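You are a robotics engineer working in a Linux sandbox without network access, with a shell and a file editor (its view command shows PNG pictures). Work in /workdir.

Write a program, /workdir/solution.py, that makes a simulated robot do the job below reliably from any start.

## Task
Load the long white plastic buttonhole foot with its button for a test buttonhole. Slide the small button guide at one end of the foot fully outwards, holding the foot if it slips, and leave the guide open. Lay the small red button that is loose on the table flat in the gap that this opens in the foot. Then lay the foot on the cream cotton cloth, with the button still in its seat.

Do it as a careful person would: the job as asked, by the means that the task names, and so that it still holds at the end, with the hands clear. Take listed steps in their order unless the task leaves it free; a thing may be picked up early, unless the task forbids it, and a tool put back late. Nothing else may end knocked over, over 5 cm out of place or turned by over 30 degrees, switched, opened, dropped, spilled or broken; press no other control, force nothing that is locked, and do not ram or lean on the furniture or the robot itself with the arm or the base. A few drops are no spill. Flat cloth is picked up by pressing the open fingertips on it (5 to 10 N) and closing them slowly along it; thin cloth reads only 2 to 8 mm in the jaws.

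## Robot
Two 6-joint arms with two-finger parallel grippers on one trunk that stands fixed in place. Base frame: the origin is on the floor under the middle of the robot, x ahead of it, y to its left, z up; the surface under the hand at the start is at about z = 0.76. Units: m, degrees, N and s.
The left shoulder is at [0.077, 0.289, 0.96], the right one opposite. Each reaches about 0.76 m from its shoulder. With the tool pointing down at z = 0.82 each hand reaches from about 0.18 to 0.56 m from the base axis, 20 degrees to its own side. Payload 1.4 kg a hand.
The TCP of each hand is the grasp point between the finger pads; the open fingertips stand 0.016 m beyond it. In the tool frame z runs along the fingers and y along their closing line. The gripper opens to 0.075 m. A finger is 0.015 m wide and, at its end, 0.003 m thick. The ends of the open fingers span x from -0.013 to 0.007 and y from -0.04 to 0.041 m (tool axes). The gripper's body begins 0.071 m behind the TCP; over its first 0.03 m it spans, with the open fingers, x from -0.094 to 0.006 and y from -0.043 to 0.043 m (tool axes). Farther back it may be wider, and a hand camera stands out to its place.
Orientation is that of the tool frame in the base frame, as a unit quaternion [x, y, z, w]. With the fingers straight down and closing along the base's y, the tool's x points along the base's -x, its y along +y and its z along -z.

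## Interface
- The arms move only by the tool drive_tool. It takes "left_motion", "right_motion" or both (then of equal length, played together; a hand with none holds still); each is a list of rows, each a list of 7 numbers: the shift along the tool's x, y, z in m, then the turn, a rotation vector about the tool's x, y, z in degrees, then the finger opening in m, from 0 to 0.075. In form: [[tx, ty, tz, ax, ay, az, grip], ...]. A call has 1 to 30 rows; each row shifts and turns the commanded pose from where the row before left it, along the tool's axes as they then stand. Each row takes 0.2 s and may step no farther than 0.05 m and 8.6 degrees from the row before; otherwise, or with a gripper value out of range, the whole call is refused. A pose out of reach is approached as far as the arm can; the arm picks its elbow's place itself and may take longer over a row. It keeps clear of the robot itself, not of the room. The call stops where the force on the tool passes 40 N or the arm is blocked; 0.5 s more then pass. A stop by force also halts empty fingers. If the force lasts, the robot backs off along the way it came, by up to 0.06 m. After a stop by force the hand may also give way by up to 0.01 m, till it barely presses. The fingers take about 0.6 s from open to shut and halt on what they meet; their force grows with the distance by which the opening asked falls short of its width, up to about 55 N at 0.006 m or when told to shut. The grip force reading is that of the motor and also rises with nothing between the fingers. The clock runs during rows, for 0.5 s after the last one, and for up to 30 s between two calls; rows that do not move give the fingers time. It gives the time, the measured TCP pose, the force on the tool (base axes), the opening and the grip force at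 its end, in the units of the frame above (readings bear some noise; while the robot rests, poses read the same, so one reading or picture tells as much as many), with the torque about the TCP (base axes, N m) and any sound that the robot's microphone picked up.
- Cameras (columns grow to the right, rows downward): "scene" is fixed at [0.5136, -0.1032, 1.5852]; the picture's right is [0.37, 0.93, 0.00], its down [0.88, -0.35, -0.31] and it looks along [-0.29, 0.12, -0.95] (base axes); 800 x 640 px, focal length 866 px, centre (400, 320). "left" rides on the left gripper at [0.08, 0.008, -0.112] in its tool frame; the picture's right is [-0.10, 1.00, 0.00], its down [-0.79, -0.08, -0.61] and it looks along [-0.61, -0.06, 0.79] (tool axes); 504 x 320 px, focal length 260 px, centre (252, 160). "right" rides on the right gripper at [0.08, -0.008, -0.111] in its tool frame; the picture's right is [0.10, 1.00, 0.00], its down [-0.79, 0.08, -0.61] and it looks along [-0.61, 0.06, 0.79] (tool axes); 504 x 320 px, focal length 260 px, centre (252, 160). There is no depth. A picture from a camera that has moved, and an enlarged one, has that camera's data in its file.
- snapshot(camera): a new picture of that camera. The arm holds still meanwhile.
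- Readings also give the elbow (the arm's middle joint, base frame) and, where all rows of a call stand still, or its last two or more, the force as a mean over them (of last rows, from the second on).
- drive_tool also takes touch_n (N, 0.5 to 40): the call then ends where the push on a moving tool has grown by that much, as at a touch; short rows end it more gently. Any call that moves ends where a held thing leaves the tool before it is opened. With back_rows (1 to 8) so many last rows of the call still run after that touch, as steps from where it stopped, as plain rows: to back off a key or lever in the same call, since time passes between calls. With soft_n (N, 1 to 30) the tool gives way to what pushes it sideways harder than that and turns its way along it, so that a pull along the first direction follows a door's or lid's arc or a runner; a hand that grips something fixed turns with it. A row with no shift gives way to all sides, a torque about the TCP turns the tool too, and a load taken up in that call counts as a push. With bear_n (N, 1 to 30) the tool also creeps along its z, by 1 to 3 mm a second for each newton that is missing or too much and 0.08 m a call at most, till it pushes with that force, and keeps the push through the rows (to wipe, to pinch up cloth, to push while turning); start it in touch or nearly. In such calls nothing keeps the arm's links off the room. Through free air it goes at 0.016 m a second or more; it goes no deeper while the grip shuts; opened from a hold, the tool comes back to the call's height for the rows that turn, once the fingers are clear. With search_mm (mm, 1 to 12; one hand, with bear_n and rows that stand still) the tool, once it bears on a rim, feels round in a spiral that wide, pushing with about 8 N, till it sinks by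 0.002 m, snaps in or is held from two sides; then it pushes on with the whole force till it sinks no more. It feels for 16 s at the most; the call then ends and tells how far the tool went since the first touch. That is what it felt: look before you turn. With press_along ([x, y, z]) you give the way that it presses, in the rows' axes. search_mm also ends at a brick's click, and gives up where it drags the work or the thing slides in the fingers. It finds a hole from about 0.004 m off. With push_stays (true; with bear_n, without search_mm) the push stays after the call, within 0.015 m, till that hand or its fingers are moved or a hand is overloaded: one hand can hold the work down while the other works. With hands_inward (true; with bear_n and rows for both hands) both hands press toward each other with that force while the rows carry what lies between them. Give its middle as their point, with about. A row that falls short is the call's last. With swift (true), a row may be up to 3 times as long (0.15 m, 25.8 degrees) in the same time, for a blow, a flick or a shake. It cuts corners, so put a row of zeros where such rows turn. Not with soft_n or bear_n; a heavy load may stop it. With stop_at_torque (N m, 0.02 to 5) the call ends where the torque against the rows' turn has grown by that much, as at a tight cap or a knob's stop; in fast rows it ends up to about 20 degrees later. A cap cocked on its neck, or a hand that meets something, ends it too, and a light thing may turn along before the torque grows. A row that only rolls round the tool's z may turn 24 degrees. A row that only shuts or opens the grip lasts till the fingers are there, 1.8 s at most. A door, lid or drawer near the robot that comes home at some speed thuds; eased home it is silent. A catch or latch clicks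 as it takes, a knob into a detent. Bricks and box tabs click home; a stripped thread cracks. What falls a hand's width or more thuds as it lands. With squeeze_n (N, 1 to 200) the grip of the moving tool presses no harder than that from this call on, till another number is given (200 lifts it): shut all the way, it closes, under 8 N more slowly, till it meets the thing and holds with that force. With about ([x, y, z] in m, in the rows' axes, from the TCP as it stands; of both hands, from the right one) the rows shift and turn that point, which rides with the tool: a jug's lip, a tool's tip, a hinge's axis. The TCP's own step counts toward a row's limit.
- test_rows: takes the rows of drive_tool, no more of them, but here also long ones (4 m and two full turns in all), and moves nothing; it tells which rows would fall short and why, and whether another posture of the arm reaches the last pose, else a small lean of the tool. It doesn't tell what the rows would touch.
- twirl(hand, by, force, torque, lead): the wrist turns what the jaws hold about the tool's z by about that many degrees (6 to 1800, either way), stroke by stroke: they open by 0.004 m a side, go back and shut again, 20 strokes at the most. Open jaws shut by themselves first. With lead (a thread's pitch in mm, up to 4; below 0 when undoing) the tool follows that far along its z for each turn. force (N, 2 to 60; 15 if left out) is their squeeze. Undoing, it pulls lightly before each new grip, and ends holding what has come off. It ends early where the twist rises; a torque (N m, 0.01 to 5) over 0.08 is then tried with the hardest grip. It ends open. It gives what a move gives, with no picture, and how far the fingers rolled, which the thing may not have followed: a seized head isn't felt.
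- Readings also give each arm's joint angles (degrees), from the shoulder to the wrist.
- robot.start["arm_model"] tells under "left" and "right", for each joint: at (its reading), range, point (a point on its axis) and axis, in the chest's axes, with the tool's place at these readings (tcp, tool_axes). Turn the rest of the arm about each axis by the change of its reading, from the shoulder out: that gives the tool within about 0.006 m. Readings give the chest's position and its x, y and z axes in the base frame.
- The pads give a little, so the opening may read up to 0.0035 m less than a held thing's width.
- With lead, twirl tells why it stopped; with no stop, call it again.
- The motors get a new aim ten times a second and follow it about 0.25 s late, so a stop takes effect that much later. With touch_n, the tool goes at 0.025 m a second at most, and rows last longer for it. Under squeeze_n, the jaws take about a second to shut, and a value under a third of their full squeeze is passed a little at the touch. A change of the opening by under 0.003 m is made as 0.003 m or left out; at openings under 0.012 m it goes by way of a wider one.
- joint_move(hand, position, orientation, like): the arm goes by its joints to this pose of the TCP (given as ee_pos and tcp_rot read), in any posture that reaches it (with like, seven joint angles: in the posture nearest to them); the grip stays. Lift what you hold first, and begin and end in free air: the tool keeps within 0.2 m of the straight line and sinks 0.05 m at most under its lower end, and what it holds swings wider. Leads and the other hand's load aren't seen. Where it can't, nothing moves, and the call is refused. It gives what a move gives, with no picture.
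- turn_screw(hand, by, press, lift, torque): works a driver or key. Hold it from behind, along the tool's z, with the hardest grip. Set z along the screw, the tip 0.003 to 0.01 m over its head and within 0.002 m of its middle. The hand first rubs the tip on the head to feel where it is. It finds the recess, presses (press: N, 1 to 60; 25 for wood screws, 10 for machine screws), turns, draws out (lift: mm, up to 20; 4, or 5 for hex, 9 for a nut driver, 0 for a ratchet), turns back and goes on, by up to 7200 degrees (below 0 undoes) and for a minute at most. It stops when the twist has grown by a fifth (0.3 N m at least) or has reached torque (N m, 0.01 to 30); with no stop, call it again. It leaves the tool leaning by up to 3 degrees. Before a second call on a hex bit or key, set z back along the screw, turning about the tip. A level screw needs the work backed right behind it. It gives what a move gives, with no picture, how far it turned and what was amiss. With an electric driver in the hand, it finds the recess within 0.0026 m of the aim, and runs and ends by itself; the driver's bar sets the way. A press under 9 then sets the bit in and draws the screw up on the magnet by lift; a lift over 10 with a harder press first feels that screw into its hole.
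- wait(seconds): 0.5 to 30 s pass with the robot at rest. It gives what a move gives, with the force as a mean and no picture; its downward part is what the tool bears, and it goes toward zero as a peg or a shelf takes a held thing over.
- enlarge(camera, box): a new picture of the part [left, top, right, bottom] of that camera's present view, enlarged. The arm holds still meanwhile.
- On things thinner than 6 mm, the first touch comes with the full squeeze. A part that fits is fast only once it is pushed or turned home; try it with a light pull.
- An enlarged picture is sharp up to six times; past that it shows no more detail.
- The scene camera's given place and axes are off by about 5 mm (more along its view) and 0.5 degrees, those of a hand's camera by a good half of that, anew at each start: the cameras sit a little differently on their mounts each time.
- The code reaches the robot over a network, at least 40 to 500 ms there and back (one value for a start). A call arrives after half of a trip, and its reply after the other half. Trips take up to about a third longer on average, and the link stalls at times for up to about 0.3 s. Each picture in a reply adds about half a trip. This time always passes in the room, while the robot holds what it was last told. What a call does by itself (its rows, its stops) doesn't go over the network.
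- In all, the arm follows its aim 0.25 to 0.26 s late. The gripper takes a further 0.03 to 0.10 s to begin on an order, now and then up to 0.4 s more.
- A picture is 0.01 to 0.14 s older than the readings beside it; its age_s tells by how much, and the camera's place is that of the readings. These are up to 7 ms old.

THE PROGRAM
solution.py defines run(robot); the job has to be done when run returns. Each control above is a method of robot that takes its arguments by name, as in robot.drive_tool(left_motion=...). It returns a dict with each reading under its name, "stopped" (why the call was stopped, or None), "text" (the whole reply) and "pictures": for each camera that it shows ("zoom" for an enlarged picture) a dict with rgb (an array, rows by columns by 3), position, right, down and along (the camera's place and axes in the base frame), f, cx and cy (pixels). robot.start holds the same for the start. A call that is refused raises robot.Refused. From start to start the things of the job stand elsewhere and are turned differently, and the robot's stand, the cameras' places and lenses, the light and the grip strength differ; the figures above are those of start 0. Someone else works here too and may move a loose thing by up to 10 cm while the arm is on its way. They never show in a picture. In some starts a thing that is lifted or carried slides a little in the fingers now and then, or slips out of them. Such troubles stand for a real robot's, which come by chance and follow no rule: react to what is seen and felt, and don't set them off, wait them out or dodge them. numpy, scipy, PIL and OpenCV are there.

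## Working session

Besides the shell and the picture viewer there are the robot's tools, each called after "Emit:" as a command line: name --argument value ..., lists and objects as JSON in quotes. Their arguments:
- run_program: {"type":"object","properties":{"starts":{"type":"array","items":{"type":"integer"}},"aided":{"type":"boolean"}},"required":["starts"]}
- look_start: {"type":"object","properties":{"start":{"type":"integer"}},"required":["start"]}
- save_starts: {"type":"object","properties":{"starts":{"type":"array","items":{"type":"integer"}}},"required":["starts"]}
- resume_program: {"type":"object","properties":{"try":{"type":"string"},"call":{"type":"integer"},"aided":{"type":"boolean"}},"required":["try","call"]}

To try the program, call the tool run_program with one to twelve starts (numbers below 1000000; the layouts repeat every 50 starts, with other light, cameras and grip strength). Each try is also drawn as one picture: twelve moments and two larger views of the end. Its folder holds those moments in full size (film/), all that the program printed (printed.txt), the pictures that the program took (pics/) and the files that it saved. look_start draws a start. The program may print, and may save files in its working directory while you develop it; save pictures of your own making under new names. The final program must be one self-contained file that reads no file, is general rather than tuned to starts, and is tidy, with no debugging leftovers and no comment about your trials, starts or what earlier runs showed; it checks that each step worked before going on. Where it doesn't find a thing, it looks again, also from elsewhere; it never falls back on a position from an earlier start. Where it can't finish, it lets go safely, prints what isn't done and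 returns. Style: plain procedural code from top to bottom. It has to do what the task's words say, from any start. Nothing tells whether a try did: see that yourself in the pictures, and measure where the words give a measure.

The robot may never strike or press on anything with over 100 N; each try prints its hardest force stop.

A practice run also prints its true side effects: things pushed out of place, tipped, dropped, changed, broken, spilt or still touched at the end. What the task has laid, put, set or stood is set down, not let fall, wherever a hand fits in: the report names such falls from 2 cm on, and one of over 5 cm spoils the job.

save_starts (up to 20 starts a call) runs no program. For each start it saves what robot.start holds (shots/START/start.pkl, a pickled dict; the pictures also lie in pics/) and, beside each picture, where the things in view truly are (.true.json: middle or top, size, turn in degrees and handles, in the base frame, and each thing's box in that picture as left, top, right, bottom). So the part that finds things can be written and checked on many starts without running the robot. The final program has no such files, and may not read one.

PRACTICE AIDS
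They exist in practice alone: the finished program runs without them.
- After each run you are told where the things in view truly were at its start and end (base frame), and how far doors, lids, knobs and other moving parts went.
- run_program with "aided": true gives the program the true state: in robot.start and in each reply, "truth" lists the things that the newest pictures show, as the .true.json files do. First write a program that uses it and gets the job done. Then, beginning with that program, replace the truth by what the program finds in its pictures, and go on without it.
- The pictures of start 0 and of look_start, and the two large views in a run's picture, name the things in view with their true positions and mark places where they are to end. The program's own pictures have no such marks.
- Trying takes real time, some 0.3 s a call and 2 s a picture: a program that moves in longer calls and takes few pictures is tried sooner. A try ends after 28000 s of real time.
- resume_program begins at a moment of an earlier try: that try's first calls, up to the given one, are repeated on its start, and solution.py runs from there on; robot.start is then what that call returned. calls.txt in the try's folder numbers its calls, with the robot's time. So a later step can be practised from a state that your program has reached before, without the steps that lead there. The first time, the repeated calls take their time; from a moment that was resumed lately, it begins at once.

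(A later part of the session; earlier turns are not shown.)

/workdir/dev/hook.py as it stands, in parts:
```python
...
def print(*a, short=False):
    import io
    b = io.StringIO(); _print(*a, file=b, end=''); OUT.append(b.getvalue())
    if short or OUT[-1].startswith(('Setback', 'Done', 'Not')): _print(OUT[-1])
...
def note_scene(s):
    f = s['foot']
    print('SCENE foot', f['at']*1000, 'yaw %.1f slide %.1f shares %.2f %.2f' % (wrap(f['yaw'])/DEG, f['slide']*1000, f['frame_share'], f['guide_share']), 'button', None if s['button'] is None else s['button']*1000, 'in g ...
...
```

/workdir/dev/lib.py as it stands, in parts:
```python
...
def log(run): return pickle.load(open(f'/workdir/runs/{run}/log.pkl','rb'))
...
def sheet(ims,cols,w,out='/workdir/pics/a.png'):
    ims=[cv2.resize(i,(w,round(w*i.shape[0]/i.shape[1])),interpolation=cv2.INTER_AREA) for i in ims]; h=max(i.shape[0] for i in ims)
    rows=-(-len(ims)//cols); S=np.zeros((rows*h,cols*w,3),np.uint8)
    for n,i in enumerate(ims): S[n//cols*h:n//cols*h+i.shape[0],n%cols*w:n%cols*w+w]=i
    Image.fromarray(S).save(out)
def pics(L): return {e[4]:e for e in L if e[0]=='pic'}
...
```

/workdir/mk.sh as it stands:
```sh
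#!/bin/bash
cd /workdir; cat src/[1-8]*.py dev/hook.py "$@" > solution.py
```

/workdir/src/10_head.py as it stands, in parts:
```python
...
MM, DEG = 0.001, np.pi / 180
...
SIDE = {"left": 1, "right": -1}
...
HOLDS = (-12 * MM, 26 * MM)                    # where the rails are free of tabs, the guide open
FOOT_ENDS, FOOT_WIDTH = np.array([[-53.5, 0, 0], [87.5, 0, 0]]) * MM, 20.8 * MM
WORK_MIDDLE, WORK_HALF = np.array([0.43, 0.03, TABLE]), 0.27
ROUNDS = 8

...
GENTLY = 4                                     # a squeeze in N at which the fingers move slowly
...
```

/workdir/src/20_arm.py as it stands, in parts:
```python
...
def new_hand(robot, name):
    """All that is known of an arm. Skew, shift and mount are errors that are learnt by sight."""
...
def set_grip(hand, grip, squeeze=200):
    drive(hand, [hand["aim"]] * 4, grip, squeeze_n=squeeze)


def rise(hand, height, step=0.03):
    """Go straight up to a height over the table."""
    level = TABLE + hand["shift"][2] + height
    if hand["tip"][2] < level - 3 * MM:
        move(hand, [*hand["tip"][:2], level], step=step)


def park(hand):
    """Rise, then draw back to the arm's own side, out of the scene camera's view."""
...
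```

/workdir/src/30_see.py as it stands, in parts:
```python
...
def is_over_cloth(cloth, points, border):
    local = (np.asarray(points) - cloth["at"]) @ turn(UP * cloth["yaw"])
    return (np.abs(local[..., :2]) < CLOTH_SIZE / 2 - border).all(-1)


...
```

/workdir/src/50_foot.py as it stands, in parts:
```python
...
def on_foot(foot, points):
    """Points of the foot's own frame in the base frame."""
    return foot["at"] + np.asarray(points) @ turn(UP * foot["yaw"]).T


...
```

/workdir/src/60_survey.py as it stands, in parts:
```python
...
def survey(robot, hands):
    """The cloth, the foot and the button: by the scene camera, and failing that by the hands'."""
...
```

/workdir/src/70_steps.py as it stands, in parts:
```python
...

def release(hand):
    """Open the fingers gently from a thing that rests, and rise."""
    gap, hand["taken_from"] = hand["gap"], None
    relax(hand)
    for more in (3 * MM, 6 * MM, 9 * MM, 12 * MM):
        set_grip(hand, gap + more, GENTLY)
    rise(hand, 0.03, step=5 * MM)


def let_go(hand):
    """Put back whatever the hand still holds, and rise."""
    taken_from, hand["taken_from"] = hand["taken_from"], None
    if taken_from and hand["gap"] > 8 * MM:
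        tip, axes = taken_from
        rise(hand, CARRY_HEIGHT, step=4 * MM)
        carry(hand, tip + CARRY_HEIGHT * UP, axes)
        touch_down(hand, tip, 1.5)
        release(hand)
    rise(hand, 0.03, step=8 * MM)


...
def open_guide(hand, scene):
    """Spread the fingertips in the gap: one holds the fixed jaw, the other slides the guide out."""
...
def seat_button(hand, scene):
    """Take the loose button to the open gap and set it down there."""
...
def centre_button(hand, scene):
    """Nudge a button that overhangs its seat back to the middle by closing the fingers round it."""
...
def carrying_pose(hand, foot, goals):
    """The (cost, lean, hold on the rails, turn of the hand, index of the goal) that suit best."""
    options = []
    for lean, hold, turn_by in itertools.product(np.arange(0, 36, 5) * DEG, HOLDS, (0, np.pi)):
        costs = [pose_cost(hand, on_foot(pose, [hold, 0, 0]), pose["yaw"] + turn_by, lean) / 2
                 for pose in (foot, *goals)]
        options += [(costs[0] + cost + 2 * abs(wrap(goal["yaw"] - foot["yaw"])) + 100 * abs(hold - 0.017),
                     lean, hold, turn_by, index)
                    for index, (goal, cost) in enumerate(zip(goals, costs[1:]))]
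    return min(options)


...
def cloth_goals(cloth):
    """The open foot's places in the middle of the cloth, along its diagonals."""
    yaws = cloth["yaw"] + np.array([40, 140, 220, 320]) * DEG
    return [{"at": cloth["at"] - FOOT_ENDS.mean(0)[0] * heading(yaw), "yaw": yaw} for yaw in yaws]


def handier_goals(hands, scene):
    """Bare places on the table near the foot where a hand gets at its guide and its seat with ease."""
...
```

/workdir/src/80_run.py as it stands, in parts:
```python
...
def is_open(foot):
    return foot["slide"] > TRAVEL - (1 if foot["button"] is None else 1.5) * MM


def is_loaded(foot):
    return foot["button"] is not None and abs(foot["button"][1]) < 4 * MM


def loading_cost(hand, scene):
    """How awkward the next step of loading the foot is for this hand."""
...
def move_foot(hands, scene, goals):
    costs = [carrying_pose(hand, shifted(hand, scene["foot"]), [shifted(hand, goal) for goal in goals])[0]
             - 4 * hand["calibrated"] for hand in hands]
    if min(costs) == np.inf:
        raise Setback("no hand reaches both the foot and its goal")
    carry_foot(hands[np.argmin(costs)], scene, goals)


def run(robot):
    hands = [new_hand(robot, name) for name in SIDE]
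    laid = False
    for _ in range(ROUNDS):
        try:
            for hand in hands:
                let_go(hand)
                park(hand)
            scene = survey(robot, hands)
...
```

```bash
cd /workdir; head -42 runs/016_start39/full.txt | cut -c1-150; echo; grep -v "look" runs/016_start19/full.txt | cut -c1-150 | tail -32; cat > dev/t.py <<'E'
exec(open('dev/lib.py').read())
A=log('016_start39'); pa=pics(A); ks=sorted(pa)
n=[e for e in A if e[0]=='note' and e[1][0]=='straddle']
print(ks)
sheet([pa[k][2]['rgb'] for k in ks[2:8]],3,560)
E
python dev/t.py
```

```text
SCENE foot [308.4  56.5 760. ] yaw 179.7 slide -0.5 shares 1.00 0.93 button [276.1 118.1 760. ] in gap None cloth [466.  36. 760.] 0 0.92
  look 17 l tip in foot [16.2  3.  57.6] moved [ 4.6 -9.2  2.2] slide -0.5 sh 0.95 0.88 skew [0.2 0.3]
  look 19 l tip in foot [ 1.3  4.3 60.1] moved [0.9 3.2 0.9] slide -0.5 sh 0.95 0.96 skew [ 0.3 -1.1]
carry 0.0 0.026000000000000002 3.141592653589793 5
  look 21 l tip in foot [22.9  0.5 33.1] moved [-2.2 -2.2 -0. ] slide -0.5 sh 0.95 0.82 skew [ 0.3 -1.1]
  look 27 l tip in foot [25.4 -0.4 12.8] moved [-0.5 -0.5  0.6] slide -0.5 sh 0.96 0.86 skew [ 0.3 -1.1]
  sank 2.0980494453723963
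  sank 0.300000000000078
  look 32 l tip in foot [26.3 -0.7 -1.3] moved [-0.5  0.8 -0.4] slide -0.5 sh 0.96 0.91 skew [ 0.3 -1.1]
straddle [ 0.3 -0.7 -1.3]
  grip 33 0.0 gap 0.0239 [284.6  50.5 762.1] 46.0
  grip 34 0.0 gap 0.0236 [284.5  50.5 762.1] 47.6
Setback: the fingers closed on nothing, or on the wrong thing
SCENE foot [308.6  59.5 760. ] yaw 179.1 slide -0.1 shares 0.99 0.96 button [276.3 117.8 760. ] in gap None cloth [466.  36. 760.] 0 0.93
  look 44 l tip in foot [10.2  8.9 60.6] moved [-0.5 -2.6 -0.8] slide -0.1 sh 0.98 0.92 skew [ 0.  -0.9]
  look 46 l tip in foot [ 0.9  4.6 59.4] moved [0.7 3.1 0.7] slide -0.1 sh 0.95 0.85 skew [ 0.6 -1.1]
Setback: the foot is no longer where it was
SCENE foot [257.2  72.5 760. ] yaw -177.5 slide -0.0 shares 0.99 0.99 button [276.3 117.8 760. ] in gap None cloth [466.  36. 760.] 0 0.93
  look 57 l tip in foot [ 12.6 -15.5  60.2] moved [-0.2 -3.8 -1.6] slide -0.0 sh 0.99 0.96 skew [ 0.9 -0.2]
  look 59 l tip in foot [ 1.4  6.5 58.4] moved [-0.1  3.8  1.7] slide -0.0 sh 0.95 0.94 skew [ 1.1 -0.8]
carry 0.0 0.026000000000000002 3.141592653589793 5
  look 61 l tip in foot [22.9 -0.4 30.4] moved [-1.8 -2.6 -0.2] slide -0.0 sh 0.95 0.67 skew [ 1.1 -0.8]
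  look 63 l tip in foot [24.6 -0.7 13.2] moved [-1.5 -0.3  0.3] slide -0.0 sh 0.94 0.94 skew [ 1.1 -0.8]
  look 65 l tip in foot [25.8  0.6 12.8] moved [ 0.  -0.1  0.2] slide -0.0 sh 0.96 0.78 skew [ 1.1 -0.8]
  sank 0.9984325471206201
  look 69 l tip in foot [25.   1.5 -0.6] moved [ 1.   0.9 -0. ] slide -0.0 sh 0.94 0.94 skew [ 1.1 -0.8]
straddle [-1.   1.5 -0.6]
  grip 70 0.0 gap 0.0239 [234.4  63.5 762.6] 110.6
  grip 71 0.0 gap 0.0236 [234.7  63.7 762.6] 112.2
Setback: the fingers closed on nothing, or on the wrong thing
SCENE foot [257.1  72.6 760. ] yaw -178.5 slide -0.2 shares 1.00 0.98 button [276.1 118.1 760. ] in gap None cloth [466.  36. 760.] 0 0.93
  look 82 l tip in foot [13.3 -8.9 60.9] moved [ 0.3 -3.7 -1. ] slide -0.2 sh 0.98 0.94 skew [ 1.  -0.1]
  look 84 l tip in foot [ 2.4  5.8 59.3] moved [-0.5  4.2  0.2] slide -0.2 sh 0.95 1.00 skew [ 1.  -0.7]
carry 0.0 0.026000000000000002 3.141592653589793 5
  look 86 l tip in foot [24.6 -0.7 31.7] moved [-2.1 -2.8  0.7] slide -0.2 sh 0.95 0.80 skew [ 1.  -0.7]
  look 90 l tip in foot [26.1 -0.6 11.8] moved [0.  0.1 0.2] slide -0.2 sh 0.95 0.86 skew [ 1.  -0.7]
  sank 1.298304512063364
  sank -0.0010236038363586886
  look 95 l tip in foot [25.6 -0.4 -1.2] moved [-0.6 -0.  -0.1] slide -0.2 sh 0.95 0.86 skew [ 1.  -0.7]
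straddle [-0.4 -0.4 -1.2]
  grip 96 0.0 gap 0.0239 [234.   65.  762.1] 152.8
  grip 97 0.0 gap 0.0236 [234.   64.9 762.1] 154.4

  sank 0.10215316009021258
in gap [ 0.  -0.  -0.4]
  grip 35 0.008 gap 0.008 [ 421.8 -126.7  764.7] 44.6
  grip 36 0.013 gap 0.0129 [ 421.7 -126.6  764.7] 46.3
  grip 37 0.017 gap 0.0171 [ 421.7 -126.5  764.7] 47.8
  grip 38 0.021 gap 0.0205 [ 421.6 -126.4  764.7] 49.3
  grip 39 0.024 gap 0.0209 [ 421.8 -126.7  764.7] 50.8
SCENE foot [ 355.1 -112.4  760. ] yaw -7.9 slide 16.0 shares 1.00 0.99 button [344.9 -13.  760. ] in gap None cloth [523. -69. 760.] 0 0.88
Setback: the foot is no longer where it was
SCENE foot [ 277.3 -138.6  760. ] yaw 1.2 slide 16.1 shares 0.99 0.96 button [344.9 -13.1 760. ] in gap None cloth [523. -69. 760.] 0 0.90
  sank 0.003739022707449635
at button [ 0.7 -0.2  0. ]
  grip 69 0.0 gap 0.0141 [350.4 -22.3 762.5] 97.7
  grip 70 0.0 gap 0.0141 [350.5 -22.4 762.5] 99.2
held [0.3 0.1 0. ] 0.0141
  sank -0.0033930560769945828
held [0.2 0.1 0. ] 0.0141
at seat [ 1.  -0.2 -0.6]
SCENE foot [ 277.1 -138.3  760. ] yaw 1.1 slide 16.0 shares 1.00 1.00 button None in gap [67.  -0.8  3. ] cloth [523. -69. 760.] 0 0.90
carry 0.0 0.026000000000000002 0 1
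  sank -0.09999999999998899
straddle [ 0.8  0.3 -0.8]
  grip 113 0.0 gap 0.0205 [ 303.  -142.7  760.2] 157.6
  grip 114 0.0 gap 0.0201 [ 303.  -142.8  760.1] 159.1
  pic 116 tip [ 303.  -141.7  776.6] gap 0.0201
  pic 119 tip [519.  -69.  778.5] gap 0.0201
  sank 1.6000000000000458
  sank -0.2025224478708898
  pic 123 tip [519.6 -68.1 760.9] gap 0.0201
  pic 130 tip [518.9 -69.  787.4] gap 0.0319
SCENE foot [541.2 -79.4 760. ] yaw 139.4 slide 15.9 shares 1.00 1.00 button None in gap [66.9 -0.1  3. ] cloth [523. -66. 760.] 0 0.86
Done.
[17, 19, 21, 27, 32, 44, 46, 49, 57, 59, 61, 63, 65, 69, 82, 84, 86, 90, 95, 108, 110, 112, 118, 121, 125, 137, 139, 141, 148, 152, 165, 167, 169, 173, 176, 181, 194, 196, 198, 205, 209]
```

View /workdir/pics/a.png

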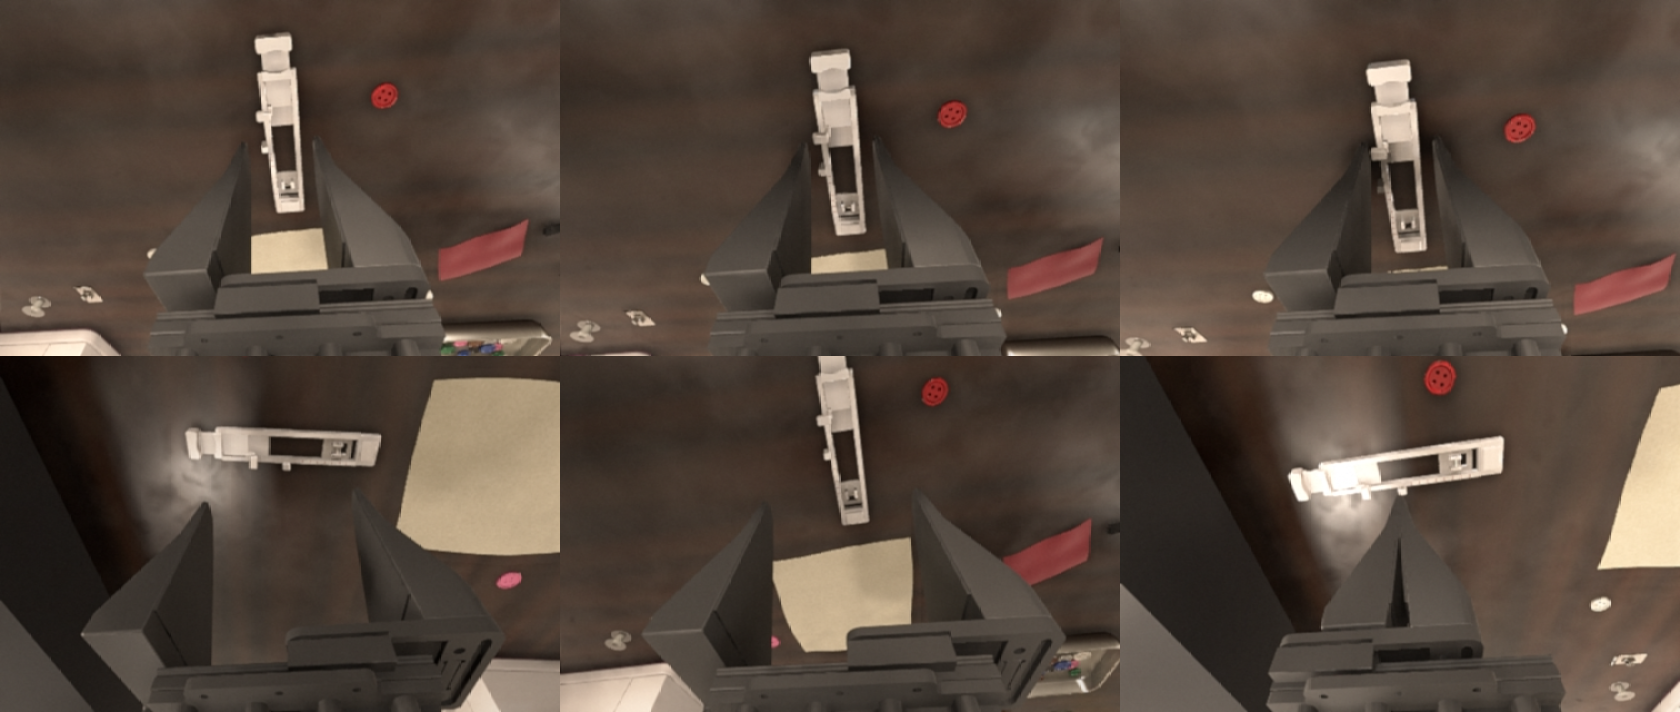

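```bash
cd /workdir; python - <<'E'
s=open('/workdir/src/70_steps.py').read()
s=s.replace('''    options = []
    for lean, hold, turn_by in itertools.product(np.arange(0, 36, 5) * DEG, HOLDS, (0, np.pi)):''','''    options, holds = [], HOLDS if foot["slide"] > 13 * MM else HOLDS[:1]
    for lean, hold, turn_by in itertools.product(np.arange(0, 36, 5) * DEG, holds, (0, np.pi)):''')
s=s.replace('''    for more in (3 * MM, 6 * MM, 9 * MM, 12 * MM):
        set_grip(hand, gap + more, GENTLY)
''','''    for more in (3 * MM, 6 * MM, 9 * MM):
        set_grip(hand, gap + more, GENTLY)
    set_grip(hand, gap + 12 * MM)
''')
s=s.replace('''    taken_from, hand["taken_from"] = hand["taken_from"], None
    if taken_from and hand["gap"] > 8 * MM:
        tip, axes = taken_from
''','''    if hand["taken_from"] and hand["gap"] > 8 * MM:
        tip, axes = hand["taken_from"]
''')
s=s.replace('''        release(hand)
    rise(hand, 0.03, step=8 * MM)
''','''        release(hand)
    hand["taken_from"] = None
    rise(hand, 0.03, step=8 * MM)
''')
open('/workdir/src/70_steps.py','w').write(s)
s=open('/workdir/src/80_run.py').read()
a=s.index('def run(robot):')
s=s[:a]+'''def load_foot(hands, scene):
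    """Take the next step toward an open guide with the button in its seat."""
    foot, hand = scene["foot"], min(hands, key=lambda hand: loading_cost(hand, scene))
    if loading_cost(hand, scene) == np.inf:
        move_foot(hands, scene, handier_goals(hands, scene))
    elif not is_open(foot):
        open_guide(hand, scene)
    elif foot["button"] is None:
        seat_button(hand, scene)
    else:
        centre_button(hand, scene)


def run(robot):
    hands = [new_hand(robot, name) for name in SIDE]
    undone, laid = STEPS, False
    for rounds_left in range(ROUNDS, -2, -1):
        try:
            for hand in hands:
                let_go(hand)
                park(hand)
            scene = survey(robot, hands)
            note_scene(scene)
            foot = scene["foot"]
            loaded = is_open(foot) and is_loaded(foot)
            laid = laid and loaded and is_over_cloth(scene["cloth"], on_foot(foot, FOOT_ENDS), -5 * MM).all()
            undone = [step for step, done in zip(STEPS, (is_open(foot), is_loaded(foot), laid)) if not done]
            if not undone or rounds_left <= 0:
                break
            if loaded:
                move_foot(hands, scene, cloth_goals(scene["cloth"]))
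                laid = True
            else:
                load_foot(hands, scene)
        except (Setback, robot.Refused) as trouble:
            print("Setback:", trouble)
    print("Not done: " + "; ".join(undone) if undone else "Done.")


'''
open('/workdir/src/80_run.py','w').write(s)
s=open('/workdir/src/10_head.py').read()
s=s.replace("ROUNDS = 8",'''STEPS = ["open the button guide", "seat the button", "lay the foot on the cloth"]
ROUNDS = 14''')
open('/workdir/src/10_head.py','w').write(s)
E
./mk.sh
cat > sm.py <<'E'
import sys,glob,re
for d in sorted(glob.glob('/workdir/runs/%s_*'%sys.argv[1])):
    t=open(d+'/full.txt').read().split('\n')
    sh=[(float(m.group(1)),float(m.group(2))) for l in t for m in [re.search(r' sh (\S+) (\S+)',l)] if m]
    sc=[l for l in t if l.startswith('SCENE')]
    gaps=[re.search(r'in gap (None|\[.*?\])',l).group(1) for l in sc]
    print(d.split('/')[-1],'looks',len(sh),'min sh %.2f %.2f'%(min(s[0] for s in sh),min(s[1] for s in sh)),'slides',[re.search(r'slide (\S+)',l).group(1) for l in sc],'btn',[g for g in gaps if g!='None'])
    print('    ',' | '.join(re.sub(r' +',' ',l) for l in t if l.startswith(('in gap','at ','straddle','carry','held N'))))
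E
```

```text
(no output)
```

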